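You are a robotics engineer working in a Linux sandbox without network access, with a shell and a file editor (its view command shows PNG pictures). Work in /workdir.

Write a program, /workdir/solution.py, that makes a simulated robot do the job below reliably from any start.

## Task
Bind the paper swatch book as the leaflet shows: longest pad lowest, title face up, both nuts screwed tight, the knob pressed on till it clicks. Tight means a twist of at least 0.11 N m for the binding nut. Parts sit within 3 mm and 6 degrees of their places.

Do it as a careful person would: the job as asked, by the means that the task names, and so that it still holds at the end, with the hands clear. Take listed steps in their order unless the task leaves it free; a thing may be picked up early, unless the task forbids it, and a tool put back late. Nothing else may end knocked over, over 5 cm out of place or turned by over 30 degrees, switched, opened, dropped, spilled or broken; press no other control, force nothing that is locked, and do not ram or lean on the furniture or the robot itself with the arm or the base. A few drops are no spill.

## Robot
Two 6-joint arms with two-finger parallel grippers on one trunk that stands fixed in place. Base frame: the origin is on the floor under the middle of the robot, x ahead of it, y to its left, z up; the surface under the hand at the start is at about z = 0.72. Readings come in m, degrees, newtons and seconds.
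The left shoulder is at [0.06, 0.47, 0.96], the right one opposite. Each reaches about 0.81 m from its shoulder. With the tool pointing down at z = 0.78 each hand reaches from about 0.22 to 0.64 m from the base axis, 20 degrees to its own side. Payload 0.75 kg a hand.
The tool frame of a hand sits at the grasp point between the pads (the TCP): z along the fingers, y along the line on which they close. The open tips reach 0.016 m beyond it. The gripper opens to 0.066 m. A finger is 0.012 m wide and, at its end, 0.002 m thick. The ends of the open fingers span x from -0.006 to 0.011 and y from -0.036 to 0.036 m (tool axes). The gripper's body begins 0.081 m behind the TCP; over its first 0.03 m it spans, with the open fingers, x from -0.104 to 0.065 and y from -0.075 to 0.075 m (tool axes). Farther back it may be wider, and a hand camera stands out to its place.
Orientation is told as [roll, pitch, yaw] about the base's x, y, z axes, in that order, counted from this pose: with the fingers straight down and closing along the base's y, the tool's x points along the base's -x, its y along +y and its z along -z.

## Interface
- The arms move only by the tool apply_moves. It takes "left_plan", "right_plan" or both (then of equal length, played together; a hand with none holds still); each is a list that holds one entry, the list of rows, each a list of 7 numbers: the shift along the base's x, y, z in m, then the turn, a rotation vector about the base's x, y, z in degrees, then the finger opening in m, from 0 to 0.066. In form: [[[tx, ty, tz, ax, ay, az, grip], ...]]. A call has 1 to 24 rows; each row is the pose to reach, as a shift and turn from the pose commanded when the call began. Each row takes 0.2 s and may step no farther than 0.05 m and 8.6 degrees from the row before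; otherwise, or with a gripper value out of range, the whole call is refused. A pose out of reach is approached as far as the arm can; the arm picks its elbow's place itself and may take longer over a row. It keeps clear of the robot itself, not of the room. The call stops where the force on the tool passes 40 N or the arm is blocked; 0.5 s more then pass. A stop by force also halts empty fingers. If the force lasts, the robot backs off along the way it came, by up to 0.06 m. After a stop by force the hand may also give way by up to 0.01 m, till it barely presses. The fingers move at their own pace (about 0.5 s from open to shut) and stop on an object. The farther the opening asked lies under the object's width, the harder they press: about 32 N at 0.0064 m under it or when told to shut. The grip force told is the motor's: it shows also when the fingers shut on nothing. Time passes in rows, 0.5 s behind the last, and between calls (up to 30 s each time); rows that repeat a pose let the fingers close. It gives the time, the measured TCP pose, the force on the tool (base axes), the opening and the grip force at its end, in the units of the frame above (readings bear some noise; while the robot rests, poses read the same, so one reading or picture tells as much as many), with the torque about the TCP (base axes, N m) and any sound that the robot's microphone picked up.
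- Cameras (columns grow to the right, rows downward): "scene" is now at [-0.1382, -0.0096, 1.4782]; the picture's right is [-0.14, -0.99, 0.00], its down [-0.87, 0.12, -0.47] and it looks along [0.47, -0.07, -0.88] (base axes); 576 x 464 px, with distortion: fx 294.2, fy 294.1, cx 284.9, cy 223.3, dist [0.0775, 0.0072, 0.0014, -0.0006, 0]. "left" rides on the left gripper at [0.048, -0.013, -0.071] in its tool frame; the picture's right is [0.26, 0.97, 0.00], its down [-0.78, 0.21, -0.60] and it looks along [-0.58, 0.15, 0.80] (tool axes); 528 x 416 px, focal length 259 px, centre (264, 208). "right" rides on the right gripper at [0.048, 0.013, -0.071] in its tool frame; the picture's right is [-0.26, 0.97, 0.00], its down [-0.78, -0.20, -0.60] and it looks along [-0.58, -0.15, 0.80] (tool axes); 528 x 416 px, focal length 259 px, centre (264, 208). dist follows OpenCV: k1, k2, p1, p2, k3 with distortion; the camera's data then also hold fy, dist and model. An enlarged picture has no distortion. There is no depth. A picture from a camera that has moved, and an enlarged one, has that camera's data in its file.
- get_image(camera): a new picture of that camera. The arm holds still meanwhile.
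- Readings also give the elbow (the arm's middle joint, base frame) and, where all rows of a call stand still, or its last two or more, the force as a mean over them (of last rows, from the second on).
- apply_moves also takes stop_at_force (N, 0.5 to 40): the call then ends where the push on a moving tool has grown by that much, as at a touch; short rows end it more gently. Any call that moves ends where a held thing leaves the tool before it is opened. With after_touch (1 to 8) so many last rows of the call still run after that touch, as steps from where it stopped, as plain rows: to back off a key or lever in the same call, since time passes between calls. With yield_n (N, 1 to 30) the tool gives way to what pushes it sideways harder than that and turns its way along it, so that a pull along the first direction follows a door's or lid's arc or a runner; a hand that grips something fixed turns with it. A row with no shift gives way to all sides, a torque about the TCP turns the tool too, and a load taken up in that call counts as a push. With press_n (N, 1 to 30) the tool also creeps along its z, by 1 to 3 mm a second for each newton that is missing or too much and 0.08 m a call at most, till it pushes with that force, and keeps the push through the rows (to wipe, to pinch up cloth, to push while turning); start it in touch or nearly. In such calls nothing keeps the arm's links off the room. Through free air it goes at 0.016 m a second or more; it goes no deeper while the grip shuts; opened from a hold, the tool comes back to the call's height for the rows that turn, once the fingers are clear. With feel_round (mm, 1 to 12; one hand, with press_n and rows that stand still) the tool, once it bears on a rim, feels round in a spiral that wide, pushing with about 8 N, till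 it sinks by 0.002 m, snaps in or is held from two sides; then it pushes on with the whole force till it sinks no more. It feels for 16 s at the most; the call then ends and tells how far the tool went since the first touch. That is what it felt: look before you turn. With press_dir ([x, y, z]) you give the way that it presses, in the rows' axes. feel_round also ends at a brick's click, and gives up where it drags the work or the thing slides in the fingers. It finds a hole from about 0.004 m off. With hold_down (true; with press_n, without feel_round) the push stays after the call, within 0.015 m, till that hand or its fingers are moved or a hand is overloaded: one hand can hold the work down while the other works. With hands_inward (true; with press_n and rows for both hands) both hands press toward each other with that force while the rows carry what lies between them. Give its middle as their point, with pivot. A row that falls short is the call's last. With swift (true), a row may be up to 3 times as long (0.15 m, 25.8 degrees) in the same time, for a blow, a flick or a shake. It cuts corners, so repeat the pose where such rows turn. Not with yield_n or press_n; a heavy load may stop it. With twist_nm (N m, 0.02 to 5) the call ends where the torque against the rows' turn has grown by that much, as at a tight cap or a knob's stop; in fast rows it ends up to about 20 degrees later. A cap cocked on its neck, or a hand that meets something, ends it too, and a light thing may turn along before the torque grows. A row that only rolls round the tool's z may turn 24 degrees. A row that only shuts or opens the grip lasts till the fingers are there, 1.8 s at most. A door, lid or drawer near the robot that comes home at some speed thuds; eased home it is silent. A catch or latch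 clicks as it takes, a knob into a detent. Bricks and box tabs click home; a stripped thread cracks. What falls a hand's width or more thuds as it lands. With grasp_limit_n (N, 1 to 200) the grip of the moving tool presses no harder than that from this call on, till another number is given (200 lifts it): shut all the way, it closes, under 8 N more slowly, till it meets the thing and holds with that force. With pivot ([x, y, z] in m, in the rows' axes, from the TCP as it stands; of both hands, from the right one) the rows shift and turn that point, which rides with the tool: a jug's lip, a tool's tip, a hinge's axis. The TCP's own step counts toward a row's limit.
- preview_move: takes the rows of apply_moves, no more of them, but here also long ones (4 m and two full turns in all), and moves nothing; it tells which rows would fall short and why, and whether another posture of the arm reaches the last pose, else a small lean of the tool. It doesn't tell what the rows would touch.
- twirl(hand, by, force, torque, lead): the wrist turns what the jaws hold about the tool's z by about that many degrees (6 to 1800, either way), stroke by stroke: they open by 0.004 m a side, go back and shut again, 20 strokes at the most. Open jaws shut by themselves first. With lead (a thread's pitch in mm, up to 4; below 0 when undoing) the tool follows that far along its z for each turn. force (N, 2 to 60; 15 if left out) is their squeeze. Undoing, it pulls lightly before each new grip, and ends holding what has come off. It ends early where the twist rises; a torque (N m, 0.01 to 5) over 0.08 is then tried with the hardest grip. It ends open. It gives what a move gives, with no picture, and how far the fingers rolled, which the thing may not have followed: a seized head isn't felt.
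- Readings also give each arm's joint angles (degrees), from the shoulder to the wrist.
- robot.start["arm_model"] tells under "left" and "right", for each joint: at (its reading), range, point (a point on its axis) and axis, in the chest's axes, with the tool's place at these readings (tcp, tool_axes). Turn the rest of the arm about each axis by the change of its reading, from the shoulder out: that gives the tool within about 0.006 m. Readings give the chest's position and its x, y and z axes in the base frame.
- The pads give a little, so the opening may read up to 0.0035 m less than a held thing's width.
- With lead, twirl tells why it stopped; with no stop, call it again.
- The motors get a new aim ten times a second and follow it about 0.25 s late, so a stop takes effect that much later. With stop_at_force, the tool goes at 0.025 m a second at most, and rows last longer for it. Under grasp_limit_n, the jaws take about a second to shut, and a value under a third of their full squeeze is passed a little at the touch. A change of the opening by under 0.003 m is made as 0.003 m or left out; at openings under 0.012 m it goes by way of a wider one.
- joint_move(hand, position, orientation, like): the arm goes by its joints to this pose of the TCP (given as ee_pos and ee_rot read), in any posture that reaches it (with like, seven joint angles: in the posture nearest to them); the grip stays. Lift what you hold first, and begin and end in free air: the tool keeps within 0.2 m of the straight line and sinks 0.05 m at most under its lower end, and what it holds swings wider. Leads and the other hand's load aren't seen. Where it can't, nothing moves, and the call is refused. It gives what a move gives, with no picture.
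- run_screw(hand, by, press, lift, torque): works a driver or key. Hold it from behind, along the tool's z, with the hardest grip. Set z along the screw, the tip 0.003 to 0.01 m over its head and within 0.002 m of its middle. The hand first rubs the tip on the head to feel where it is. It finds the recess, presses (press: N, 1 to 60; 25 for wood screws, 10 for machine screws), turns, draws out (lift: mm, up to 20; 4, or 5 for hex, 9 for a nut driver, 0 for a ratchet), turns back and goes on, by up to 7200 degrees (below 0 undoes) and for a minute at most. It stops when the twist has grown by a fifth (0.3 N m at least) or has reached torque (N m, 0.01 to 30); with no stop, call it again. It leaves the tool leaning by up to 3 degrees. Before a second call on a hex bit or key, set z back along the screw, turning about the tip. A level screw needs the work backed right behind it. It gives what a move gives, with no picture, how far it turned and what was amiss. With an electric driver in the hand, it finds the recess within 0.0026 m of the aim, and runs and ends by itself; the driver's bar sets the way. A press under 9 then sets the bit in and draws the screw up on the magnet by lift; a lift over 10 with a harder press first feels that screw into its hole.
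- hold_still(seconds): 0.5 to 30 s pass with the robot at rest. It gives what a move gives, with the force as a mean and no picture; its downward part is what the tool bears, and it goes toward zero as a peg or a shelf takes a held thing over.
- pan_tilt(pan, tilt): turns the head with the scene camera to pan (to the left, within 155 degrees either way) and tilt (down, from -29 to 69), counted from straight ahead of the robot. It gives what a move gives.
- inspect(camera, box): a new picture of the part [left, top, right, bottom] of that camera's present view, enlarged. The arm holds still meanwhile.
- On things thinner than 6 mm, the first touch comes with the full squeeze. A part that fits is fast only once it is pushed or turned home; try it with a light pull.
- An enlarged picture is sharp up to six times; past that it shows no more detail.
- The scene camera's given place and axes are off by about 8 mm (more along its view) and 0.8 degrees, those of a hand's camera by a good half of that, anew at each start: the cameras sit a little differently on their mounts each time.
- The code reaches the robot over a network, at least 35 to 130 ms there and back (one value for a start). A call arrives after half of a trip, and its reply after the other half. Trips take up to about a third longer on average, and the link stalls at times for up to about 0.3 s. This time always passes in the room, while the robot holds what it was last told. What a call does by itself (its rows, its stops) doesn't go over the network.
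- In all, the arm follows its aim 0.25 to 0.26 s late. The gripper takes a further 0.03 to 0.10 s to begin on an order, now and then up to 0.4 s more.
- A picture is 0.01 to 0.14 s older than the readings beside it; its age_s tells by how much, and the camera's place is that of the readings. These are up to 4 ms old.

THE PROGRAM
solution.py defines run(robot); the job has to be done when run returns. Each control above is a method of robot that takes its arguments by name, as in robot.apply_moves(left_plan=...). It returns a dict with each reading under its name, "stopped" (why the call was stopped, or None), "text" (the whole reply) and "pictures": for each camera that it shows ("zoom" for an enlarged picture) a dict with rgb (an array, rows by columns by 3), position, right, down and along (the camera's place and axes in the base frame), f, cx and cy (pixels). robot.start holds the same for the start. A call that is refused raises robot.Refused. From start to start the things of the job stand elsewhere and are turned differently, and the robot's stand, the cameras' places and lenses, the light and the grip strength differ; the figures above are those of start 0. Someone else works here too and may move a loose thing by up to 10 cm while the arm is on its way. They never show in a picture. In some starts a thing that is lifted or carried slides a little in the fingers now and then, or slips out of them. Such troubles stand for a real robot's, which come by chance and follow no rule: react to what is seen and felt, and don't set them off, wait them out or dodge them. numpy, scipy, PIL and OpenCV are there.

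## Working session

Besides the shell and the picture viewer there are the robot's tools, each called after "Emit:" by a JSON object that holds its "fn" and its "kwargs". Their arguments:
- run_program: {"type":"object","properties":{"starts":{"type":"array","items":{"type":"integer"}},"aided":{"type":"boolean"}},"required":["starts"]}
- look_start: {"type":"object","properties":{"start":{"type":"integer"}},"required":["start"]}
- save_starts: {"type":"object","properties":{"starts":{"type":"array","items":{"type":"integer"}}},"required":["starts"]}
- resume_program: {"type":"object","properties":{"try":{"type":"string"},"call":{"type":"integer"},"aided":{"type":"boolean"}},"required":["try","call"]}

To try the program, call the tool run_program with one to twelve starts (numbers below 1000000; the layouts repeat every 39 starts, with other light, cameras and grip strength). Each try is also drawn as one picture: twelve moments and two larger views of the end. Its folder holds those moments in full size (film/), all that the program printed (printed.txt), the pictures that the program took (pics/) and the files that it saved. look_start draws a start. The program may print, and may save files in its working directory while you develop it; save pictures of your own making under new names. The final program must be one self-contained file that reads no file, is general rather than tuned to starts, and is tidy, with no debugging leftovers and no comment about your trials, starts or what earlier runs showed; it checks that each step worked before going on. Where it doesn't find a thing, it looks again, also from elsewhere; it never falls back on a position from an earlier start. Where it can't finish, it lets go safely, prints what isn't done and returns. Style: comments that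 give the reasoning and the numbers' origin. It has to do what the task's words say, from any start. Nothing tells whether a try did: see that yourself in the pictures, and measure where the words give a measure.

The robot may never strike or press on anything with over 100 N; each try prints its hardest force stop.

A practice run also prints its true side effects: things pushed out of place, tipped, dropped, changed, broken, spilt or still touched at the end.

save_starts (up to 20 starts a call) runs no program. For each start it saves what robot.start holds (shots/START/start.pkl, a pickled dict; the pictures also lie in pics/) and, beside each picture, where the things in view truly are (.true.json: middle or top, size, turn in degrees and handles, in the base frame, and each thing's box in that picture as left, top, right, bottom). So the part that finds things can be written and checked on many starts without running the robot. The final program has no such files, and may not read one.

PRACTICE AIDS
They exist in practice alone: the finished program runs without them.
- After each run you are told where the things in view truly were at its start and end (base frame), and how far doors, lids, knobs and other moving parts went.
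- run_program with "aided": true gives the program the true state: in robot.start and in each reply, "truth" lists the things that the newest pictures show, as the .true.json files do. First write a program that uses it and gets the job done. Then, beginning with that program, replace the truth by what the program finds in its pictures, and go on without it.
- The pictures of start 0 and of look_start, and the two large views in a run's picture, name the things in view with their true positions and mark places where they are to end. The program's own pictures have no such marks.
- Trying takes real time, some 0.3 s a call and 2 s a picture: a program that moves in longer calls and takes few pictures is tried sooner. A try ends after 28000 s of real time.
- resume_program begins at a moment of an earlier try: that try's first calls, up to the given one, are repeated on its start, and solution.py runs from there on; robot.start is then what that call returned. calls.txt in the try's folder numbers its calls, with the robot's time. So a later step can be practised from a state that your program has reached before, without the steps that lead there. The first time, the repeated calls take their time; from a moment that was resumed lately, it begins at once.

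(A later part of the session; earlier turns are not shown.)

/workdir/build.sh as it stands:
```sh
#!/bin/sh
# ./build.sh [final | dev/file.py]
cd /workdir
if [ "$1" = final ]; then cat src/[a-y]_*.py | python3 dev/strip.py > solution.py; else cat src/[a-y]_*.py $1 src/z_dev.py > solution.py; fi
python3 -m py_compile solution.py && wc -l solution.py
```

```bash
cd /workdir; cat src/g_job.py
```

```text
# ------------------------------------------------------------------------------------- the job

# Fingertips' x, y, z, heading outward and lean for each hand's survey, on the left. The views overlap
# and differ in height, roll and lean, so that each joint's offset shows in them.
SURVEY = [(0.34, 0.30, 0.90, 180, 0), (0.36, 0.28, 0.88, 80, 0), (0.37, 0.08, 0.91, -5, 18), (0.42, 0.20, 0.82, 0, 10),
          (0.48, 0.10, 0.90, -12, 30), (0.58, 0.20, 0.89, -8, 32), (0.47, 0.24, 0.92, 0, 28), (0.56, 0.36, 0.90, 30, 28),
          (0.45, 0.38, 0.91, 50, 25), (0.33, 0.38, 0.91, 40, 18)]
# Sideways offsets for the successive tries at getting a hole over a post's tip or shoulder.
PECKS = 0.7 * MM * np.array([(0, 0), (0, 0), (-1, 0), (0, 0), (0, -1), (0, 1), (1, 0),
                             (-1, -1), (-1, 1), (1, -1), (1, 1), (0, 0)])
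# From where a lost part is looked at, in two rounds.
SIDES = [(0.05, 0), (-0.02, 0.07), (-0.02, -0.07)], [(-0.09, 0), (0.06, -0.08), (0.06, 0.08)]
PARK = (0.27, 0.41, 0.95, 15, 8)


def on_own_side(arm, x, y, z, heading, lean):
    return hand_pose((x, y * arm.side, z), heading * arm.side * DEG, lean * DEG)


class Job:
    def __init__(self, robot):
        self.robot, self.kit = robot, Kit()
        self.arms = [Arm(robot, name) for name in ("left", "right")]
        self.active, self.doubts = None, []

    # ---- moving about

    def use(self, arm):
        """One hand works at a time; the other waits out of its way and out of its pictures."""
        if self.active not in (None, arm):
            self.travel(self.active, on_own_side(self.active, *PARK))
        self.active = arm

    def travel(self, arm, goal):
        """Rise, move over by the joints' shortest way, and sink: as low as is safe, in case the load falls."""
        terrain = self.kit.terrain(without=arm.part)
        points = np.vstack([finger_cloud(arm.reading("grip_width")), BODY] + ([arm.held(arm.part.underside)] if arm.part else []))
        start, end = arm.q, arm.joints_for(goal)
        n = 1 + int(max(np.linalg.norm(goal.p - arm.tool.p) / (25 * MM), np.abs(end - start).max() / (6 * DEG)))
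        tools = [arm.tool_at(start + (end - start) * i / n) for i in range(n + 1)]
        heights = maximum_filter([max(tool.p[2] - terrain.room(tool(points), 14 * MM) + 14 * MM, z)
                                  for tool, z in zip(tools, np.linspace(arm.tool.p[2], goal.p[2], n + 1))], 5)
        path = [tool.raised(z - tool.p[2]) for tool, z in zip(tools, heights)]
        if arm.adrift:
            arm.straight(path[0])
            arm.go(path[0])
        # The arm trails its rows and would cut the corners, so it pauses at both.
        arm.follow([path[0]] * 2 + path + [path[-1], goal])

    # ---- looking

    def survey(self):
        """Calibrate the arms and find the kit; if that fails, with more views from other places."""
        kit, views = self.kit, []
        for arm in self.arms:
            arm.go(on_own_side(arm, *PARK))
        for shift in (0, 0, 0), (0, -0.04, -0.02), (-0.03, 0.04, 0.02):
            for arm in self.arms:
                for pose in SURVEY:
                    arm.go(on_own_side(arm, *pose).shifted(shift))
                    views.append(arm.look())
                arm.go(on_own_side(arm, *PARK))
                seat_camera(arm, views[-len(SURVEY):])
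            with suppress(Lost):
                refine_calibration(self.arms, views, kit.find_sheets(views, calibrate(self.arms, views)))
                kit.find_book(views)
                for part in kit.nuts + [kit.knob]:
                    kit.find_round(part, views)
                return
        raise Impasse("the kit was not found")

    def look_at(self, point):
        """A view of this point, if a hand can take one; rather by the hand that is at work."""
        arms = sorted(self.arms, key=lambda arm: arm is not self.active)
        for arm, lean, turn, back in itertools.product(arms, (25, 10, 38), (25, -25, 60, -60), (0.04, 0.1)):
            heading = np.arctan2(*(point - arm.chain.shoulder)[1::-1]) + turn * DEG
            tool = hand_pose((*point[:2], TABLE_Z + 0.13) - rot_z(heading) @ (back, 0, 0), heading, lean * DEG)
            if arm.reaches(tool) and tool(BODY)[:, 0].max() < self.kit.jig((0.2, 0, 0))[0]:
                self.use(arm)
                self.travel(arm, tool)
                if arm.opening < OPEN:
                    arm.fingers(OPEN)
                yield arm.look()
                return

    def search(self, part):
        """Find a part anew: where it was, from more and more sides, then all over the table."""
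        find = self.kit.find_sheet if part.length else self.kit.find_round
        if part.pose:
            part.last_seen, part.pose = part.pose(part.middle), None
        around, centres = part.last_seen, grid((0.37, 0.52, 0.67), np.arange(-0.54, 0.4, 0.18), [0])
        if around is not None:
            centres = [around] + sorted(centres, key=lambda centre: np.linalg.norm(centre - around))
        for centre in centres:
            views = []
            for offsets in SIDES if centre is around else SIDES[:1]:
                views += [view for offset in offsets for view in self.look_at(centre + (*offset, 0))]
                find(part, views, centre[:2] + [[-0.16], [0.16]])
                note("search", part, part.pose, len(views))
                if part.pose:
                    part.set_on = self.kit.is_on(part)
                    return
        raise Impasse("the %s was not found" % part.name)

    def confirm(self, arm, part, reach):
        """Measure a lying part from close by; it may have been moved."""
        view = arm.look(part.pose.p, 2.5 if part.tipped else 1)
        doubt = doubt_of(reach, 0.7 * MM, 3 * DEG * (not part.on_end), 2 * DEG * (part.pose.tilt > DEG))
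        starts = [part.pose, scan(view, [part.pose], part.outline, square(2 * reach, 0.5 * MM))]
        share, pose = best_fit([view], starts, part.outline, doubt, reach)
        note("confirm", part, pose, share)
        if share < 0.55:
            raise Lost("the %s is not where it was seen" % part.name)
        if not part.face_up(view, pose):
            raise Lost("the title of the %s does not show" % part.name)
        part.pose = pose

    def measure_held(self, arm, views):
        """Where the part sits in the fingers. They fix it sideways, but it may slide, and a sheet may swing."""
        part, expected = arm.part, arm.tool @ arm.held
        if part.length:
            starts = [expected @ Pose((slide * MM, 0, 0), rot_y(swing * DEG))
                      for swing in (0, -8, 8, -18, 18) for slide in (0, -5, 5)]
            share, pose = best_fit(views, starts, part.outline, np.array([3 * MM, 0.7 * MM, 1.5 * MM, DEG, 4 * DEG, DEG]))
        else:
            # Only two short arcs of a round part show, and a wide search would take the edges behind for them.
            start = scan(views[0], [expected], part.outline, MM / 4 * grid(range(-28, 29), range(-8, 9), [0]))
            share, pose = best_fit(views, [start, expected], part.outline, np.array([3, 0.7, 0.1, 0, 0, 0]) * MM, MM)
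        note("held", part, pose, share, (arm.tool @ arm.held).inv() @ pose)
        if share < 0.5:
            raise Trouble("the %s is not seen in the fingers" % part.name)
        arm.held = arm.tool.inv() @ pose

    def measure_book(self, view, part, level=False):
        """Locate the posts or the pin that this part goes on: the back cover shifts in its jig."""
        kit = self.kit
        sides = () if part is kit.knob else (-1,) if part is kit.nuts[1] else (-1, 1)
        outline = posts_outline(POST_TOP - kit.seat(part).p[2], sides) if sides else pin_outline
        # Only two posts tell the turn and, by their spacing, the distance.
        both = len(sides) == 2 and not level
        poses = [kit.book @ flat(0, 0, z * MM, yaw * DEG) for z, yaw in grid((-1.5, 0, 1.5), (-0.7, 0, 0.7))
                 if both or z == yaw == 0]
        book = scan(view, poses, outline, square(8 * MM, MM / 3))          # the two arms disagree by up to 5 mm
        book = fit([view], book, outline, doubt_of(MM, MM * both, 0.5 * DEG * both), 0.6 * MM)
        share, in_view = support([view], book, outline)
        note("book", part, book, share, in_view)
        if share < 0.6 or in_view < 0.3:
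            raise Trouble("the place for the %s is not seen" % part.name)
        kit.book = book

    # ---- taking and setting down

    def take(self, part, grip):
        arm, part.pose = grip.arm, grip.pose
        part.tried.append(grip.pose @ grip.hold)
        self.use(arm)
        arm.fingers(grip.opening)
        self.travel(arm, (part.pose @ grip.hold).raised(HOVER))
        self.confirm(arm, part, 5 * MM)
        arm.settle(part.pose @ grip.hold.raised(part.height + 7 * MM - lowest_of(grip.hold)), 1.3 * MM)
        self.confirm(arm, part, 3 * MM)
        tool, planner = part.pose @ grip.hold, Planner(self.kit, self.arms, part)
        if part.pose.tilt < 3 * DEG and planner.stacked(tool.raised(-2 * MM), grip.opening):
            self.skim(arm, part, grip)
        else:
            if part.length and planner.terrain.room(tool(finger_cloud(grip.opening)), 0) < MM:
                arm.touch_down(tool)                         # a sheet that lies flat needs all the depth there is
            elif abs(arm.straight(tool)) > 1.2 * MM:
                arm.straight(tool)
            self.confirm(arm, part, 3 * MM)
        # Gently first, so that the part is centred and not squeezed out.
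        arm.fingers(0, 8)
        width = arm.fingers(0)
        note("grip", part, width, (arm.tool @ grip.hold.inv()).inv() @ part.pose)
        if abs(width - part.width + MM) > (4 if part.tipped else 2) * MM:        # a fallen knob may be held by its neck
            raise Lost("the fingers closed to %.1f mm on the %s" % (width / MM, part.name))
        off = (grip.hold @ arm.tool.inv() @ part.pose).p
        arm.part, arm.held = part, grip.hold.inv() @ Pose((off[0], 0, off[2]))

    def skim(self, arm, part, grip):
        """Set the fingers round a sheet that lies on another, which they must not pinch too.

        Pictures do not tell the height well enough for that, so the fingertips first feel the top face.
        """
        def tool(depth):
            return (part.pose @ grip.hold).raised(part.height - lowest_of(grip.hold) - depth)

        arm.fingers(WIDTH - 10 * MM)                         # on the face, and yet clear of the posts
        arm.touch_down(tool(0))
        part.pose = part.pose.raised(arm.miss(tool(0))[2])
        note("skim", part, part.pose, arm.reading("ft_force"))
        arm.straight(tool(-7 * MM))
        arm.fingers(grip.opening)
        arm.settle(tool(-2 * MM), 0.9 * MM)
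        arm.creep(tool(0.65 * part.height))
        note("skim", arm.miss(tool(0)) / MM)

    def let_go(self, arm, opening):
        """Open the fingers and draw them straight up."""
        arm.release()
        arm.fingers(opening)
        arm.straight(arm.tool.raised(HOVER), True)

    def lay_down(self, arm, grip):
        part = arm.part
        self.travel(arm, grip.pose.raised(20 * MM) @ arm.held.inv())
        with suppress(Trouble):                              # unseen, it still has to be put down
            self.measure_held(arm, [arm.look()])
        tool = grip.pose @ arm.held.inv()
        arm.settle(tool.raised(8 * MM), 1.3 * MM)
        ground = self.kit.terrain(without=part).room(tool(finger_cloud(part.width)), 3 * MM)
        arm.straight(tool.raised(max(0.5 * MM - ground, 0 if part.length else -MM)))
        self.let_go(arm, grip.opening)
        part.pose = grip.pose

    def upend(self, arm):
        """Set a fallen part down with the hand leaning the other way, and see how it has come to rest."""
        part = arm.part
        body = arm.held @ part.stance
        part.tip(max(part.tipped - swing_of(arm.held.inv()), 0))
        arm.held = body @ part.stance.inv()
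        self.lay_down(arm, Planner(self.kit, self.arms, part).aside(arm))
        self.search(part)

    # ---- fitting

    def thread(self, arm, grip):
        """Bring the held part's holes over their posts or pin, and slide it down as far as it goes by itself."""
        part, kit = arm.part, self.kit
        seat = Pose(kit.seat(part).p, kit.book.R.T @ grip.pose.R)
        top = (PIN_TOP if part is kit.knob else POST_TOP) - seat.p[2]

        def tool_for(height, x=0.0, y=0.0):
            return kit.book @ seat @ Pose((x, y, height)) @ arm.held.inv()

        def height():
            return ((kit.book @ seat).inv() @ arm.tool @ arm.held).p[2]

        def is_in():
            return height() < top - 2.3 * MM

        def place():
            return ((kit.book @ seat).inv() @ arm.tool @ arm.held).p

        def line_up(move):
            # Just short of the posts, one picture shows both: the camera's errors drop out.
            back = (HEAD if part.length else part.radius) + 12 * MM
            move(tool_for(top + 8 * MM, -back))
            close = arm.look((kit.book @ seat)((-back / 2, 0, top)), 3 if part is kit.knob else 2.2)
            self.measure_held(arm, [close, arm.look()] if part.length > 30 * MM else [close])
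            close.hide((arm.tool @ arm.held)(part.corners))
            self.measure_book(close, part, felt)
            arm.straight(tool_for(top + 11 * MM), True)

        def enters(offset):
            """The chamfers catch a hole from 1.4 mm off. A miss shows as the hand staying up."""
            arm.settle(arm.tool_at(arm.joints_for(tool_for(top, *offset)) - arm.nod(4 * MM)), 0.9 * MM)
            note("hover", (place() - top * UP) / MM, arm.miss(arm.tool_at(arm.joints_for(tool_for(top, *offset)) - arm.nod(4 * MM))) / MM)
            arm.dip(height() - top + (5.5 * MM if part.length else 3.5 * MM))
            note("touched", (place() - top * UP) / MM, arm.reading("ft_force"))
            # A straight push helps it over the chamfer. It is taken off again before the hand rises:
            # a nut that dropped into its thread just then would lift the book.
            arm.push((3, 5, 0), is_in)
            return is_in()

        felt = False
        line_up(lambda tool: self.travel(arm, tool))
        if not part.length:
            # Pictures tell a round part's height badly, so its foot first feels for the tip, beside the bore.
            arm.settle(tool_for(top + 6 * MM, 0, 5 * MM), 1.3 * MM)
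            arm.touch_down(tool_for(top + MM, 0, 5 * MM))
            note("felt", part, (place() - top * UP) / MM, arm.reading("ft_force"))
            error, felt = top - height(), True               # which of the two is off, it cannot tell
            arm.held, kit.book = arm.tool.inv() @ (arm.tool @ arm.held).raised(error / 2), kit.book.raised(-error / 2)
            arm.straight(tool_for(top + 11 * MM, 0, 5 * MM))
            line_up(arm.straight)
        for attempt, offset in enumerate(PECKS):
            if attempt and (attempt % 3 == 0 or not part.length):
                line_up(arm.straight)
            entered = enters(offset)
            note("entered", part, entered, (place() - top * UP) / MM, arm.reading("ft_force"))
            if entered:
                break
            arm.straight(tool_for(top + 11 * MM))
        else:
            raise Trouble("the %s does not go on" % part.name)
        if not part.length:
            arm.push((3, 0))
            note("down", part, (place() - top * UP) / MM, arm.reading("ft_force"))
            return
        # The fingertips end on the sheet below. Where the sheet stops sooner, mostly on the posts' shoulder,
        # it is raised and tried again. Heights are good to 4 mm, but near that shoulder less has to do.
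        lowest, offsets = max(-lowest_of(arm.held.inv()), 0), iter(PECKS[:8])
        down, offset = lowest + np.clip((top - SHOULDER - lowest) / 2, 1.5 * MM, 4 * MM), next(offsets)
        while offset is not None and height() > lowest + MM:
            before = height()
            arm.straight(tool_for(max(before - 8 * MM, lowest - 2 * MM), *offset))
            if height() < down:
                break
            if height() > before - 2 * MM:
                note("caught", part, (place() - top * UP) / MM, lowest - top, arm.reading("ft_force"))
                offset = next(offsets, None)
                if offset is not None:
                    arm.straight(tool_for(min(before + 4 * MM, top - 3 * MM), *offset))
        if not is_in():
            raise Trouble("the %s has come off the posts" % part.name)
        note("down", part, place() / MM, lowest, arm.reading("ft_force"))

    def check_seated(self, arm, part):
        """A sheet must lie flat on the one below. One view tells that only roughly; in doubt, more will."""
        view, seat = arm.look(), self.kit.book @ self.kit.seat(part)
        outline = top_outline(part.length, part.height)
        part.pose = fit([view], seat, outline, doubt_of(MM, 2 * MM, 1.5 * DEG, 2 * DEG), 2 * MM)
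        note("seated", part, support([view], part.pose, outline)[0], seat.inv() @ part.pose)
        if support([view], part.pose, outline)[0] < 0.5 or not self.kit.is_on(part):
            raise Lost("the %s does not seem to lie flat in its place" % part.name)

    def locate_nut(self, arm, part, tools):
        """A nut on its post, seen from these poses of the hand that is to turn it: where the lines of sight meet."""
        expected, sights = (self.kit.book @ self.kit.seat(part)).raised(max(THREAD - part.screwed, 0)), []
        for tool in tools:
            self.travel(arm, tool)
            view = arm.look(expected.p, 2.5)
            start = scan(view, [expected], nut_outline, square(9 * MM, 0.5 * MM) @ view.camera.R.T @ expected.R)
            share, pose = best_fit([view], [start], nut_outline, doubt_of(2 * MM, 2 * MM), MM)
            note("sight", share, expected.inv() @ pose)
            if share > 0.55:
                along = unit(pose.p - view.camera.p)
                sights.append((np.eye(3) - 0.99 * np.outer(along, along), pose.p))
        if len(sights) < 2:
            self.measure_book(view, part)                    # only a bare post shows that the nut has gone
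            raise Lost("the %s is not on its post" % part.name)
        nut = Pose(np.linalg.solve(sum(across for across, _ in sights), sum(across @ p for across, p in sights)), expected.R)
        note("nut", arm.name, expected.inv() @ nut)
        return nut

    def screw(self, part):
        """Run a nut down its post stroke by stroke, and on till the fingers slip round it.

        The twist at which the full grip slips is tight, and yet spares the thread.
        """
        arm, hold, start, end = Planner(self.kit, self.arms, part).strokes()
        middle, opening, begun = (start + end) / 2, part.width + 7 * MM, min(part.screwed, THREAD)

        def tool(turn, height=0.0):
            return nut @ Pose((0, 0, height + begun - min(part.screwed, THREAD)), rot_z(turn)) @ hold

        def swing(to):
            nonlocal turn
            turns, turn = np.linspace(turn, to, 2 + int(abs(to - turn) / (7.6 * DEG))), to
            arm.follow([tool(each) for each in turns])

        def stroke(start, end, grip=True):
            """Swing back, grip and turn; gives the torque about the post at the end."""
            nonlocal squeeze
            swing(start)
            if abs(arm.miss(tool(start))[2]) > 2.5 * MM:
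                arm.straight(tool(start))
            if grip and abs(arm.fingers(0) - part.width + MM) > 2 * MM:
                raise Trouble("the fingers miss the %s on its post" % part.name)
            swing(end)
            torque = (arm.reading("ft_torque") + np.cross(arm.tool.p - nut.p, arm.reading("ft_force")))[2]
            note("stroke", int((start - end) / DEG), grip, "%.2f %.2f" % (torque, arm.reading("ft_torque")[2]), arm.miss(tool(end)) / MM, arm.reading("finger_force"))
            if grip:
                squeeze = arm.reading("finger_force")
                part.screwed += PITCH * (start - end) / (2 * np.pi)
                arm.fingers(opening)
            return torque

        self.use(arm)
        arm.fingers(part.width + 20 * MM)
        nut, turn, squeeze = (self.kit.book @ self.kit.seat(part)).raised(THREAD - begun), middle, 0
        nut = self.locate_nut(arm, part, [tool(each, 20 * MM) for each in (start, end, middle)])
        arm.fingers(opening)
        arm.settle(tool(middle, 14 * MM), 1.3 * MM)
        arm.straight(tool(middle))
        while part.screwed < THREAD - PITCH / 4:
            stroke(start, end)
        # Halfway round, the fingers close across the arm, where it gives way easily: both then press alike.
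        # The torque reading holds the joints' friction and scatters by 0.03 N m, so means are compared.
        last = min(middle + 35 * DEG, start), max(middle - 25 * DEG, end)
        twist = 0
        for _ in range(3):
            stroke(start, end)
            twist = max(twist, np.mean([stroke(*last) - stroke(*last, grip=False) for _ in range(4)]))
            note("twist", "%.3f" % twist)
            if twist > 1.1 * TIGHT:
                break
        arm.straight(arm.tool.raised(HOVER))
        if twist < 0.03:
            raise Trouble("the %s still turns freely" % part.name)
        print("The %s is down. Twist: %.2f N m by the motors, %.2f N m by the grip." % (part.name, twist, SLIP * squeeze))
        if max(twist, SLIP * squeeze) < TIGHT:
            self.doubts.append("the %s may not be tight enough" % part.name)

    def press_home(self, part):
        """Push the knob on with the fingertips, harder and harder till it clicks."""
        planner = Planner(self.kit, self.arms, part)
        part.pose = self.kit.book @ self.kit.seat(part).raised(1.5 * MM)      # it rests that high before the click
        grip = min((planner.grip(arm, part.pose, hand_pose((0, 0, part.height), 0, 0)) for arm in self.arms), key=first)
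        arm, part.pose = grip.arm, grip.pose
        self.use(arm)
        arm.fingers(part.width + 14 * MM)
        self.travel(arm, (part.pose @ grip.hold).raised(15 * MM))
        self.confirm(arm, part, 5 * MM)
        arm.fingers(6 * MM)                                  # a little apart, they keep it upright
        arm.settle((part.pose @ grip.hold).raised(5 * MM), 0.9 * MM)
        arm.touch_down(part.pose @ grip.hold)
        arm.push(range(4, 40, 4), self.clicked)              # the robot stops at 40 N
        note("push", arm.miss(part.pose @ grip.hold) / MM, arm.reading("ft_force"))
        arm.straight(arm.tool.raised(HOVER))
        if not self.clicked():
            raise Trouble("the knob did not click")

    def clicked(self):
        return any(word in arm.heard for arm in self.arms for word in ("snap", "click"))

    def bring(self, part):
        """Carry a part onto its posts or pin, or to a spot from which that can be done."""
        take, give, last = Planner(self.kit, self.arms, part).plan()
        note("plan", part, take, give)
        self.take(part, take)
        if not last:
            return self.lay_down(take.arm, give)
        if part.tipped:
            return self.upend(take.arm)
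        take.arm.heard, part.screwed = "", 0.0
        self.thread(take.arm, give)
        self.let_go(take.arm, min(give.opening, WIDTH + 9 * MM))
        if part.length:
            self.check_seated(take.arm, part)
        part.set_on = True

    def mount(self, part):
        """Bring one part to its seat and make it fast, going on from what is seen whenever a step fails."""
        failure = None
        for _ in range(14):
            try:
                if failure:
                    self.free_hand()
                if not part.pose or isinstance(failure, Lost) or (failure and not part.set_on):
                    self.search(part)
                failure = None
                if not part.set_on:
                    self.bring(part)
                if part.set_on:
                    if not part.length:
                        (self.press_home if part is self.kit.knob else self.screw)(part)
                    part.fitted = True
                    note("fitted", part)
                    return
            except Trouble as trouble:
                print("%s; trying again" % trouble)
                failure = trouble
        raise Impasse("the %s could not be fitted" % part.name)

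    def free_hand(self):
        """Lay down what the working hand holds, or draw it out of whatever it is at."""
        arm = self.active
        if arm and arm.part:
            self.lay_down(arm, Planner(self.kit, self.arms, arm.part).aside(arm))
        elif arm:
            if not arm.opening:
                arm.fingers(min(arm.reading("grip_width") + 8 * MM, OPEN))
            arm.straight(arm.tool.raised(HOVER))

    def give_up(self):
        """Leave the hand empty and clear. A load for which no spot works out is set down where it is."""
        with suppress(Trouble):
            self.free_hand()
        arm = self.active
        if arm and arm.part:
            with suppress(Trouble):
                room = self.kit.terrain(without=arm.part).room((arm.tool @ arm.held)(arm.part.underside), 0)
                arm.straight(arm.tool.raised(-room))
            if arm.part:
                self.let_go(arm, min(arm.part.width + 8 * MM, OPEN))

    def run(self):
        try:
            self.survey()
            for part in self.kit.parts:
                if not part.pose:                            # found now, it will not be run into
                    with suppress(Trouble, Impasse):
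                        self.search(part)
            for part in self.kit.parts:
                self.mount(part)
        except (Trouble, Impasse) as trouble:
            print("Stopped: %s." % trouble)
            with suppress(Trouble):
                self.give_up()
        with suppress(Trouble):
            self.use(None)
        left = self.doubts + ["the %s is not fitted" % part.name for part in self.kit.parts if not part.fitted]
        print("Not done: %s." % ", ".join(left) if left else "The swatch book is bound.")


def run(robot):
    Job(robot).run()
```

```bash
cd /workdir; cat src/a_head.py src/b_arm.py; cat src/z_dev.py
```

```text
"""Bind the paper swatch book.

The hand cameras survey the kit, and the same pictures calibrate both arms. Whichever hand is best
placed then threads the pads (longest first), the front cover and the spine strip onto the posts,
screws both nuts tight and presses the knob on. A part that no single grip can bring to its seat is
first ferried to a free spot; one that has been moved or has fallen is looked for and taken anew.
Lengths are in m and angles in radians unless a name or a comment says otherwise.
"""
import itertools
from collections import namedtuple
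from contextlib import suppress

import cv2
import numpy as np
from scipy.ndimage import gaussian_filter1d, map_coordinates, maximum_filter
from scipy.optimize import least_squares, linear_sum_assignment
from scipy.spatial.transform import Rotation

MM = 0.001
DEG = np.pi / 180
UP = np.array([0.0, 0.0, 1.0])

# The kit's sizes, measured in hand camera pictures. Where the parts lie is always looked up.
WIDTH = 52 * MM                          # of every sheet
HEAD = 12 * MM                           # from the holes to the sheet's near end
HOLE_Y, HOLE_R = 15 * MM, 3.5 * MM
SHEETS = [("%d mm pad" % n, n * MM, 3.9 * MM) for n in range(142, 77, -8)] + [
    ("front cover", 68 * MM, 3 * MM), ("spine strip", 24 * MM, 3 * MM)]   # in the leaflet's order
TITLE = MM * np.array([(-48, -24), (-18, 18)])           # its span along the cover and across it
BACK_LENGTH, BACK_TOP = 172 * MM, 6 * MM
POST_TOP, POST_R = 57.8 * MM, 2.92 * MM
SHOULDER = 12 * MM                       # under a post's tip, where its thread ends
THREAD, PITCH = 6.4 * MM, MM             # a nut's way from where the thread takes it to its seat; M6
TIGHT = 0.11                             # N m, from the task
SLIP = 0.0057                            # N m per N of grip: the nut's diameter times the pads' friction
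PIN_TOP, PIN_R, PIN_X = 12.5 * MM, 2.9 * MM, -147.6 * MM
JIG_X, JIG_HALF, JIG_TOP = -74 * MM, (98.2 * MM, 38.6 * MM), 4.5 * MM
BOARD_X, BOARD_HALF, BOARD_THICK = -54 * MM, (150 * MM, 370 * MM), 9 * MM
RISER_TOP, RISER_HALF = 10 * MM, 18 * MM   # the block that each sheet starts on, 0.6 of its length
WORKSPACE = np.array([(0.16, -0.68), (0.78, 0.58)])      # two corners of all that the arms reach
STAND_X, STAND_Z = 0.175, 0.835          # the front edge of the plate that carries the arms
TABLE_Z = 0.72                           # from the task; the survey refines it
# Round parts as (radius, height) from the foot upward.
POST_TIP = np.array([(POST_R, POST_TOP - 1.6 * MM), (2.03 * MM, POST_TOP)])
PIN = np.array([(PIN_R, BACK_TOP), (PIN_R, PIN_TOP - MM), (2 * MM, PIN_TOP)])
NUT = MM * np.array([(7.65, 0), (7.65, 12.8)])           # halfway up its knurls
KNOB_NECK = MM * np.array([(7.4, 0), (7.4, 9.5)])
KNOB_HEAD = MM * np.array([(7.4, 9.5), (8.5, 11.3), (9, 13.3), (8.8, 15.2), (8, 16.4), (6, 17)])
NUT_BORE = 3.2 * MM

# The gripper, from the task's figures and the fingers' outline in the hand cameras.
TIPS = MM * np.array([2.5, 0, 16])       # the point between the fingertips, in the tool's frame
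TIP_HALF = 5.1 * MM                      # half of a fingertip's width
# A finger's cross-sections as (depth behind its tip, half width, thickness).
FINGER = MM * np.array([(0, 5.1, 2), (4, 6, 2.1), (14, 8.2, 6.1), (50, 20.5, 20.5), (62, 29, 21)])
OPEN = 66 * MM
DOWN = np.diag([-1.0, 1.0, -1.0])        # the tool's axes at roll = pitch = yaw = 0


class Trouble(Exception):
    """A step did not work out; the text tells what was seen or felt."""


class Lost(Trouble):
    """The part in work is not where it was thought to be."""


class Impasse(Exception):
    """The job cannot go on, and trying again would not help."""


# ---------------------------------------------------------------------------------- geometry

def rot_x(a):
    return np.array([[1, 0, 0], [0, np.cos(a), -np.sin(a)], [0, np.sin(a), np.cos(a)]])


def rot_y(a):
    return np.array([[np.cos(a), 0, np.sin(a)], [0, 1, 0], [-np.sin(a), 0, np.cos(a)]])


def rot_z(a):
    return np.array([[np.cos(a), -np.sin(a), 0], [np.sin(a), np.cos(a), 0], [0, 0, 1]])


def rot(vector):
    return cv2.Rodrigues(np.asarray(vector, float))[0]


def rotvec(matrix):
    return Rotation.from_matrix(matrix).as_rotvec()


def unit(v):
    return v / np.maximum(np.linalg.norm(v, axis=-1, keepdims=True), 1e-12)


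def first(items):
    return items[0]


def grid(*axes):
    return np.array(list(itertools.product(*axes)), float)


class Pose:
    """A rigid motion. `a @ b` chains two of them, `a(points)` moves points."""

    def __init__(self, p=(0, 0, 0), R=np.eye(3)):
        self.p, self.R = np.array(p, float), R

    def __matmul__(self, other):
        return Pose(self(other.p), self.R @ other.R)

    def __call__(self, points):
        return np.asarray(points) @ self.R.T + self.p

    def inv(self):
        return Pose(-self.p @ self.R, self.R.T)

    def shifted(self, by):
        return Pose(self.p + by, self.R)

    def raised(self, by):
        return self.shifted(by * UP)

    @property
    def yaw(self):
        return np.arctan2(self.R[1, 0], self.R[0, 0])

    @property
    def tilt(self):
        return np.arccos(np.clip(self.R[2, 2], -1, 1))


def flat(x, y, z, yaw=0.0):
    return Pose((x, y, z), rot_z(yaw))


def hand_pose(tips, heading, lean):
    """The tool with its fingertips at `tips`, its camera on the side of `heading`, pointing that way by `lean`.

    The fingers close level and across the heading. A lean of about 30 degrees lets the camera look
    straight down on what they hold.
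    """
    R = rot_z(heading) @ rot_y(-lean) @ rot_x(np.pi)
    return Pose(tips - R @ TIPS, R)


def finger_points(opening, side, depths):
    """Corners of a finger's cross-sections at these depths behind its tip (tool frame)."""
    half, thick = (np.interp(depths, FINGER[:, 0], size) for size in FINGER.T[1:])
    return TIPS + [(x * h, side * (opening / 2 + y), -d) for d, h, t in zip(depths, half, thick)
                   for x in (-1, 0, 1) for y in (0, t)]

# -------------------------------------------------------------------------------------- arms

class Chain:
    """Closed-form kinematics of an arm: waist, shoulder, elbow and a spherical wrist."""
    JOINTS = [0, 1, 3, 4, 5, 6]          # the third of the seven readings is a fixed joint
    FLANGE = rot_y(-np.pi / 2) @ DOWN

    def __init__(self, model, chest):
        points = np.array(model["point"]) + chest
        upper = points[3] - points[1]
        self.shoulder = points[1]
        self.mirror = np.sign(model["axis"][0][2])       # the left arm's roll joints count back
        self.upper = np.linalg.norm(upper)
        self.crook = np.arccos(upper[2] / self.upper) - model["at"][1] * DEG
        self.fore = np.linalg.norm(points[5] - points[3])
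        self.hand = np.linalg.norm(model["tcp"] + chest - points[5])
        self.range = np.array(model["range"])[self.JOINTS] * DEG

    def forward(self, q):
        waist = rot_z(self.mirror * q[0])
        fore = waist @ rot_y(q[1] + q[2] - np.pi / 2)
        R = fore @ rot_x(self.mirror * q[3]) @ rot_y(q[4]) @ rot_x(self.mirror * q[5]) @ self.FLANGE
        elbow = self.shoulder + self.upper * (waist @ rot_y(q[1] + self.crook))[:, 2]
        return Pose(elbow + self.fore * fore[:, 0] + self.hand * R[:, 2], R)

    def wrist(self, tool):
        return tool.p - self.hand * tool.R[:, 2] - self.shoulder

    def inverse(self, tool):
        """The elbow-up joint angles for this pose; of a stretched arm if it is too far."""
        w = self.wrist(tool)
        d = min(np.linalg.norm(w), self.upper + self.fore - 1e-6)
        waist = np.arctan2(w[1], w[0])
        pitch = (np.arccos(unit(w)[2])
                 - np.arccos((self.upper ** 2 + d * d - self.fore ** 2) / (2 * self.upper * d)))
        bend = np.arccos((d * d - self.upper ** 2 - self.fore ** 2) / (2 * self.upper * self.fore))
        M = (rot_z(waist) @ rot_y(pitch + bend - np.pi / 2)).T @ tool.R @ self.FLANGE.T
        return np.array([self.mirror * waist, pitch - self.crook, bend + self.crook,
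                         self.mirror * np.arctan2(M[1, 0], -M[2, 0]), np.arccos(np.clip(M[0, 0], -1, 1)),
                         self.mirror * np.arctan2(M[0, 1], M[0, 2])])


class Arm:
    """One arm, moved in true coordinates.

    Two errors are made up for. The readings are off by an offset in each joint, and the camera
    sits off its told place: `calibration` holds both. And each soft joint rests behind its
    command, by one lag after moving up and by another after moving down: `lag` learns these.
    """
    TYPICAL_LAG = DEG * np.array([[-0.25, -1.7, -0.95, -0.2, -0.2, -0.38], [0.25, -0.4, -0.1, 0.1, 0.05, 0.36]])
    LAG_SPREAD = DEG * np.array([0.35, 0.7, 0.45, 0.25, 0.2, 0.25])
    STIFFNESS = 250                                      # N m per radian, of shoulder and elbow alike

    def __init__(self, robot, name):
        self.robot, self.name = robot, name
        self.chain = Chain(robot.start["arm_model"][name], np.array(robot.start["chest position"]))
        self.side = -self.chain.mirror                   # +1 for the left arm
        self.calibration = np.zeros(9)                   # joint offsets, then the camera's turn
        self.lag = self.TYPICAL_LAG.copy()
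        self.opening = OPEN
        self.part = self.held = None                     # what it holds, and that in the tool's frame
        self.heard = ""
        self.take_readings(robot.start)
        self.command, self.adrift = self.q, True         # adrift: the command is only guessed
        picture = robot.start["pictures"][name]
        u, _, v = np.linalg.svd(np.array([picture[k] for k in ("right", "down", "along")]).T)
        self.seat = self.chain.forward(self.q).inv() @ Pose(picture["position"], u @ v)

    def take_readings(self, reply):
        self.reply = reply
        self.heard += str(reply.get("heard", ""))
        R = Rotation.from_euler("xyz", self.reading("ee_rot"), degrees=True).as_matrix() @ DOWN
        self.q = self.chain.inverse(Pose(self.reading("ee_pos"), R))

    def order(self, control, **arguments):
        """Every move goes through here, and is checked for a stop and for the loss of the load."""
        try:
            self.take_readings(getattr(self.robot, control)(**arguments))
            stop = self.reply["stopped"]
        except self.robot.Refused as refusal:
            stop = "refused: %s" % refusal
        if stop or "out of reach" in self.reply["text"]:     # the motors then hold the arm where it is
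            self.command, self.adrift = self.aim(self.q, np.zeros(6)), True
        if self.part and self.reading("grip_width") < self.part.width - 5 * MM:
            raise Lost("the %s is no longer between the fingers" % self.release().name)
        if stop:
            raise Trouble("the %s arm was %s" % (self.name, stop))

    def release(self):
        """From now on the load counts as lying where it was last held."""
        part, self.part = self.part, None
        part.pose = self.tool @ self.held
        return part

    def reading(self, key):
        return self.reply[self.name + "_" + key]

    @property
    def bears(self):
        """Whether something pushes the hand up. In free air the joints' friction shows as up to 4.5 N."""
        return self.reading("ft_force")[2] > 5

    def tool_at(self, q):
        return self.chain.forward(q + self.calibration[:6])

    @property
    def tool(self):
        return self.tool_at(self.q)

    @property
    def mount(self):
        """The camera in the tool's frame. It is turned about the fingertips, whose place in its view is known."""
        return Pose(TIPS, rot(self.calibration[6:])) @ self.seat.shifted(-TIPS)

    def joints_for(self, tool):
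        return self.chain.inverse(tool) - self.calibration[:6]

    def reaches(self, tool):
        """Within the joints' ranges, with room for the lag, and clear of both singular postures and of the trunk."""
        if np.linalg.norm(self.chain.wrist(tool)) > self.chain.upper + self.chain.fore:
            return False
        q = self.joints_for(tool)
        margin = DEG * np.array([3, 2, 0, 50, 3, 2.5])
        return bool(np.all(q > self.chain.range[:, 0] + margin) and np.all(q < self.chain.range[:, 1] - margin)
                    and self.chain.crook + 20 * DEG < q[2] < 155 * DEG and q[4] > 7 * DEG)

    def aim(self, q, way):
        """The command under which the joints come to rest at q, when they have moved this `way`."""
        return q + self.lag.mean(0) + np.clip(way / (0.06 * DEG), -1, 1) * (self.lag[1] - self.lag[0]) / 2

    def learn(self, way):
        """After a move through free air, the joints' distance from their command is their lag."""
        # The two wrist rolls stand in for each other, the more so the straighter the wrist is.
        rolls = 0.2 * np.sin(self.q[4]) ** 2
        for lag, moved in zip(self.lag, (way < -0.06 * DEG, way > 0.06 * DEG)):
            lag += moved * [0.35, 0.35, 0.2, rolls, 0.15, rolls] * np.clip(self.command - self.q - lag, -0.6 * DEG, 0.6 * DEG)
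        self.lag = np.clip(self.lag, self.TYPICAL_LAG - self.LAG_SPREAD, self.TYPICAL_LAG + self.LAG_SPREAD)

    def go(self, tool):
        """Move by the joints, from free air to free air."""
        way = self.joints_for(tool) - self.q
        self.command = self.aim(self.q + way, way)
        pose = self.chain.forward(self.command)
        self.order("joint_move", hand=self.name, position=pose.p.tolist(), like=np.insert(self.command / DEG, 2, 0).tolist(),
                   orientation=Rotation.from_matrix(pose.R @ DOWN).as_euler("xyz", degrees=True).tolist())
        self.adrift = False
        self.learn(way)

    def play(self, commands, **options):
        """Send joint commands as rows. Rows count from the last command, so that is kept track of."""
        steps = []
        for a, b in zip([self.command] + commands, commands):
            change = self.chain.forward(a).inv() @ self.chain.forward(b)
            n = 1 + int(max(np.linalg.norm(change.p) / (42 * MM), np.linalg.norm(rotvec(change.R)) / (8 * DEG)))
            steps += [a + (b - a) * (i + 1) / n for i in range(n)]
        for begin in range(0, len(steps), 24):
            start, rows = self.chain.forward(self.command), []
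            for self.command in steps[begin:begin + 24]:
                pose = self.chain.forward(self.command)
                rows.append([*(pose.p - start.p), *(rotvec(pose.R @ start.R.T) / DEG), self.opening])
            self.order("apply_moves", **{self.name + "_plan": [np.array(rows).tolist()]}, **options)

    def follow(self, tools):
        path = [self.q] + [self.joints_for(tool) for tool in tools]
        self.play([self.aim(b, (b - a) * len(tools)) for a, b in zip(path, path[1:])])

    def straight(self, goal, free=False):
        """Shift the tool along a straight line; gives how far above the goal it stays."""
        way, turns = goal.p - self.tool.p, self.joints_for(goal) - self.q
        n = 2 + int(np.linalg.norm(way) / (7 * MM))
        self.follow([goal.shifted(-way * i / n) for i in reversed(range(n))])
        if free and not self.bears and not self.adrift:
            self.learn(turns)
        return self.miss(goal)[2]

    def miss(self, goal):
        return self.tool(TIPS) - goal(TIPS)

    def settle(self, tool, within):
        """Come down on a pose in free air till it is hit closely: each approach scatters by about 0.6 mm."""
        for attempt in range(8):
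            if self.miss(tool)[2] < 5 * MM:
                self.straight(tool.raised(7 * MM), True)
            if self.straight(tool, True) > 3 * MM and self.bears and attempt:
                raise Trouble("something keeps the %s hand from coming down" % self.name)
            if np.linalg.norm(self.miss(tool) * (1, 1, 0.4)) < within * (1 + 0.1 * attempt):
                return
        self.adrift = True                               # that would explain a miss that stays

    def touch_down(self, tool):
        """Come down on this pose and on, 2 mm at a time, till the hand no longer follows."""
        before = np.inf
        for deeper in MM * np.arange(2, 13, 2):
            self.straight(tool.raised(-deeper))
            height = self.miss(tool)[2]
            if before - height < 0.6 * MM and height + deeper > 2 * MM:
                break
            before = height

    def levers(self):
        """How far the fingertips sink for each radian of each joint."""
        return np.array([(self.tool(TIPS) - self.tool_at(self.q + nudge)(TIPS))[2] for nudge in 1e-5 * np.eye(6)]) / 1e-5

    def nod(self, depth):
        """The turn of the shoulder joint alone that lowers the fingertips by this much."""
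        return np.eye(6)[1] * depth / self.levers()[1]

    def dip(self, depth):
        """Sink by the shoulder alone. That keeps the aim: in short moves the other joints stick, then jump."""
        way = self.nod(depth)
        self.play([self.aim(self.q + way * share, way) for share in (0.5, 1)])

    def creep(self, tool):
        """Sink to this pose's height in steps that are too small to overshoot it, and leave no push behind."""
        for _ in range(12):
            if self.miss(tool)[2] < 0.3 * MM:
                break
            self.play([self.command + self.nod(min(0.7 * self.miss(tool)[2], 1.5 * MM))])
        self.play([self.aim(self.q, np.zeros(6))])

    def push(self, forces, until=lambda: False):
        """Press straight down with each of these forces (N) in turn, unless the aim is reached sooner.

        A lower command alone would also push outward, so each joint is wound up by its own lever.
        """
        q, levers = self.q, self.levers()
        for force in forces:
            if not until():
                self.play([self.aim(q, levers * (0, 1, 1, 0, 0, 0)) + force * levers / self.STIFFNESS] * 2)

    def fingers(self, opening, limit=200):
        """Open or shut the fingers; gives the opening that they reach."""
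        self.opening = opening
        self.play([self.command] * 2, grasp_limit_n=limit)
        return self.reading("grip_width")

    def look(self, at=None, zoom=1.0):
        """A picture, enlarged round the point `at` if asked."""
        if zoom == 1:
            return View(self, self.robot.get_image(camera=self.name)["pictures"][self.name])
        whole = View(self, self.robot.start["pictures"][self.name])
        half = whole.size / zoom / 2
        middle = np.clip(whole.project(at), half, whole.size - half)
        box = np.r_[middle - half, middle + half].astype(int).tolist()
        return View(self, self.robot.inspect(camera=self.name, box=box)["pictures"]["zoom"])



import pickle, traceback, os, time, copy
np.set_printoptions(precision=1, suppress=True, linewidth=220)
NOTES = open('notes.txt', 'w'); _print = print
def print(*a, file=None, **k):
    if file is None: _print(*a, **k); a = ('>>', LOG.n if 'LOG' in globals() else '') + a
    _print(*a, file=NOTES, flush=True)
class Logger:
    def __init__(s, robot, start=None):
        s.r = robot; s.start = start or robot.start; s.Refused = robot.Refused; s.log = [dict(fn='start', reply=s.start)]; s.truth = {}; s.base = 0; s.notes = []
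    def __getattr__(s, fn):
        def call(**k):
            try: r = HOOK(s.r, fn, k) if 'HOOK' in globals() else getattr(s.r, fn)(**k)
            except s.Refused as e:
                s.log.append(dict(fn=fn, k=k, reply={}, refused=str(e))); raise
            s.log.append(dict(fn=fn, k=k, reply=r))
            if r.get('stopped'): print(s.n, 'STOPPED', r['stopped'][8:70], file=NOTES if 'torque grew' in r['stopped'] else None)
            if r.get('heard'): print(s.n, 'HEARD', r['heard'])
            return r
        return call
    @property
    def n(s): return s.base + len(s.log) - 1
    def save(s):
        for e in s.log:
            r = e['reply'] = dict(e['reply'])
            r['pictures'] = {n: dict(p, rgb=cv2.imencode('.jpg', p['rgb'][..., ::-1], [1, 97])[1]) for n, p in r.get('pictures', {}).items() if n != 'scene'}
        s.log[0]['jpg'] = True; s.log[0]['notes'] = s.notes; s.log[0]['base'] = s.base
        pickle.dump(s.log, open('log.pkl', 'wb'))
def fmt(x):
    if isinstance(x, Pose): return '[%.1f %.1f %.1f|%.1f %.1f %.1f]' % (*x.p / MM, *(rotvec(x.R) / DEG))
    if isinstance(x, Part): return x.name[:6] + ('@%d' % round(x.tipped / DEG) if x.tipped else '')
    if isinstance(x, Grip) and not x.pose: return "upend"
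    if isinstance(x, Grip):
        return '%s(%.0f,%.0f,%.0f y%.0f|x%.0f h%.0f l%.0f lo%.1f o%.0f c%.1f)' % (x.arm.name[0], *x.pose.p * 1e3, x.pose.yaw / DEG, x.hold(TIPS)[0] * 1e3, x.hold.yaw / DEG, np.arcsin(x.hold.R[2, 0]) / DEG, lowest_of(x.hold) / MM, x.opening * 1e3, x.cost)
    if isinstance(x, (float, np.floating)): return '%.2f' % x if abs(x) > .07 else '%.1fmm' % (x / MM)
    return str(x).replace('  ', ' ')
def note(*a):
    a = list(a)
    for i, x in enumerate(a):
        if isinstance(x, Arm):
            a[i] = 'F%s T%s' % (np.array(x.reading('ft_force')), x.reading('ft_torque')); a[i + 1] = 'miss%s' % ((x.tool(TIPS) - a[i + 1](TIPS)) / MM)
    print(LOG.n, *map(fmt, a), file=NOTES, flush=True)
    if 'LOUD' in globals(): _print(LOG.n, *map(fmt, a))
    if 'JOB' in globals(): LOG.notes.append((LOG.n, a[0], state(JOB)))
def pk(p): return None if p is None else (p.p, p.R)
def up(p): return None if p is None else Pose(*p)
def state(j):
    k = j.kit
    return copy.deepcopy(dict(arms=[dict(calibration=a.calibration, seat=pk(a.seat), lag=a.lag, command=a.command, opening=a.opening, held=pk(a.held), part=k.parts.index(a.part) if a.part else None) for a in j.arms],
        parts=[(pk(p.pose), p.fitted) for p in k.parts], tipped=[p.tipped for p in k.parts], tints=[p.tint for p in k.sheets], jig=pk(k.jig), book=pk(k.book), risers=[(pk(r[0]), *r[1:]) for r in k.risers], active=j.arms.index(j.active) if j.active else None))
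def restore(j, s):
    k = j.kit
    for a, d in zip(j.arms, s['arms']):
        a.calibration, a.seat, a.lag, a.command, a.opening, a.held = d['calibration'], up(d['seat']), d['lag'], d['command'], d['opening'], up(d['held'])
        a.adrift = False; a.part = None if d['part'] is None else k.parts[d['part']]
    for p, (pose, f) in zip(k.parts, s['parts']): p.pose, p.fitted = up(pose), f
    for p, t in zip(k.parts, s.get('tipped', [])):
        if t: p.tip(t)
    for p, t in zip(k.sheets, s.get('tints', [])): p.tint = t
    k.jig, k.book, k.risers = up(s['jig']), up(s['book']), [(up(r[0]), *r[1:]) for r in s['risers']]
    j.active = None if s['active'] is None else j.arms[s['active']]
_init = Job.__init__
def _i2(s, robot):
    global JOB
    _init(s, robot); JOB = s
Job.__init__ = _i2
_run = run
def run(robot):
    global LOG
    t0 = time.process_time()
    if 'RESUME' in globals():
        global RESUME
        if isinstance(RESUME, list):
            def far(c):
                L = pickle.load(open('/workdir/runs/%s/log.pkl' % c[0], 'rb')); b = L[0]['base']
                im = cv2.imdecode(list(L[c[1] - b]['reply']['pictures'].values())[0]['rgb'], 1)[..., ::-1]
                mine = [p for k, p in robot.start['pictures'].items() if p['rgb'].shape == im.shape]
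                return min(np.abs(p['rgb'].astype(int) - im).mean() for p in mine)
            RESUME = min(RESUME, key=far); _print(RESUME)
        L = pickle.load(open('/workdir/runs/%s/log.pkl' % RESUME[0], 'rb')); st = L[0]['reply']
        for p in st['pictures'].values(): p['rgb'] = cv2.imdecode(p['rgb'], 1)[..., ::-1]
        LOG = Logger(robot, st); LOG.base = RESUME[1]; j = Job(LOG); restore(j, [s for n, _, s in L[0]['notes'] if n == RESUME[1]][-1])
        rep = [e['reply'] for e in L[:RESUME[1] - L[0]['base'] + 1] if 'left_ee_pos' in e['reply']][-1]
        for a in j.arms: a.take_readings(rep)
        body = lambda: resumed(j)
    else:
        LOG = Logger(robot); body = lambda: _run(LOG)
    try: body()
    except Exception: print(traceback.format_exc()[-900:])
    finally: LOG.save(); print('cpu', round(time.process_time() - t0))
```

```bash
cd /workdir; cat dev/t34.py; cat runs/055_start65/printed.txt; ls runs | tail -15; tail -80 runs/055_start65/calls.txt | head -5
```

```text
exec(open('/workdir/dev/replay.py').read())
for d in sys.argv[1:]:
    F=Fake(d,False); base=F.L[0]['base']; tracks={}
    for i,e in enumerate(F.L):
        for t in e['reply'].get('truth',[]):
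            if t['name']=='binding nut' and .78<t['centre'][2]<.7905 and t['tilt']<3:
                k=round(t['centre'][1]/.012); k=next((q for q in tracks if abs(q-k)<=1),k)
                g=max(e['reply'].get('right_finger_force',0),0)
                tracks.setdefault(k,[]).append((i+base,round(t['centre'][2]*1e3),t['yaw'],g))
    for k,T in tracks.items():
        s=[T[0]]+[b for a,b in zip(T,T[1:]) if a[2]!=b[2]]
        print(d,k,'grip',max(t[3] for t in T),[(n,z,int(y)) for n,z,y,g in s[:3]],'...',[(n,z,int(y)) for n,z,y,g in s[-5:]],'total %d'%((s[0][2]-s[-1][2]+180)%360-180))
the right arm was stopped in row 9 (right hand): the held thing left the tool; the commanded pose is now the measured one; trying again
the right arm was stopped in row 11 (right hand): the held thing left the tool; the commanded pose is now the measured one; trying again
the right arm was stopped in row 13 (right hand): the held thing left the tool; the commanded pose is now the measured one; trying again
the right arm was stopped in row 14 (right hand): the held thing left the tool; the commanded pose is now the measured one; trying again
the right arm was stopped in row 11 (right hand): the held thing left the tool; the commanded pose is now the measured one; trying again
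the right arm was stopped in row 11 (right hand): the held thing left the tool; the commanded pose is now the measured one; trying again
the right arm was stopped in row 11 (right hand): the held thing left the tool; the commanded pose is now the measured one; trying again
the right arm was stopped in row 11 (right hand): the held thing left the tool; the commanded pose is now the measured one; trying again
the right arm was stopped in row 11 (right hand): the held thing left the tool; the commanded pose is now the measured one; trying again
the right arm was stopped in row 11 (right hand): the held thing left the tool; the commanded pose is now the measured one; trying again
the fingers miss the first nut on its post; trying again
the right arm was stopped in row 15 (right hand): the held thing left the tool; the commanded pose is now the measured one; trying again
The first nut is down. Twist: 0.14 N m by the motors, 0.18 N m by the grip.
The second nut is down. Twist: 0.15 N m by the motors, 0.18 N m by the grip.
The swatch book is bound.
052_start5
053_start4
054_start19
055_start40
055_start42
055_start45
055_start47
055_start48
055_start52
055_start56
055_start59
055_start61
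055_start65
055_start70
055_start75
1265 2322.7 s apply_moves
1266 2323.8 s apply_moves
1267 2327.6 s apply_moves
1268 2328.5 s apply_moves
1269 2329.7 s apply_moves
```

```bash
cd /workdir; ./build.sh
```

```text
1913 solution.py
```

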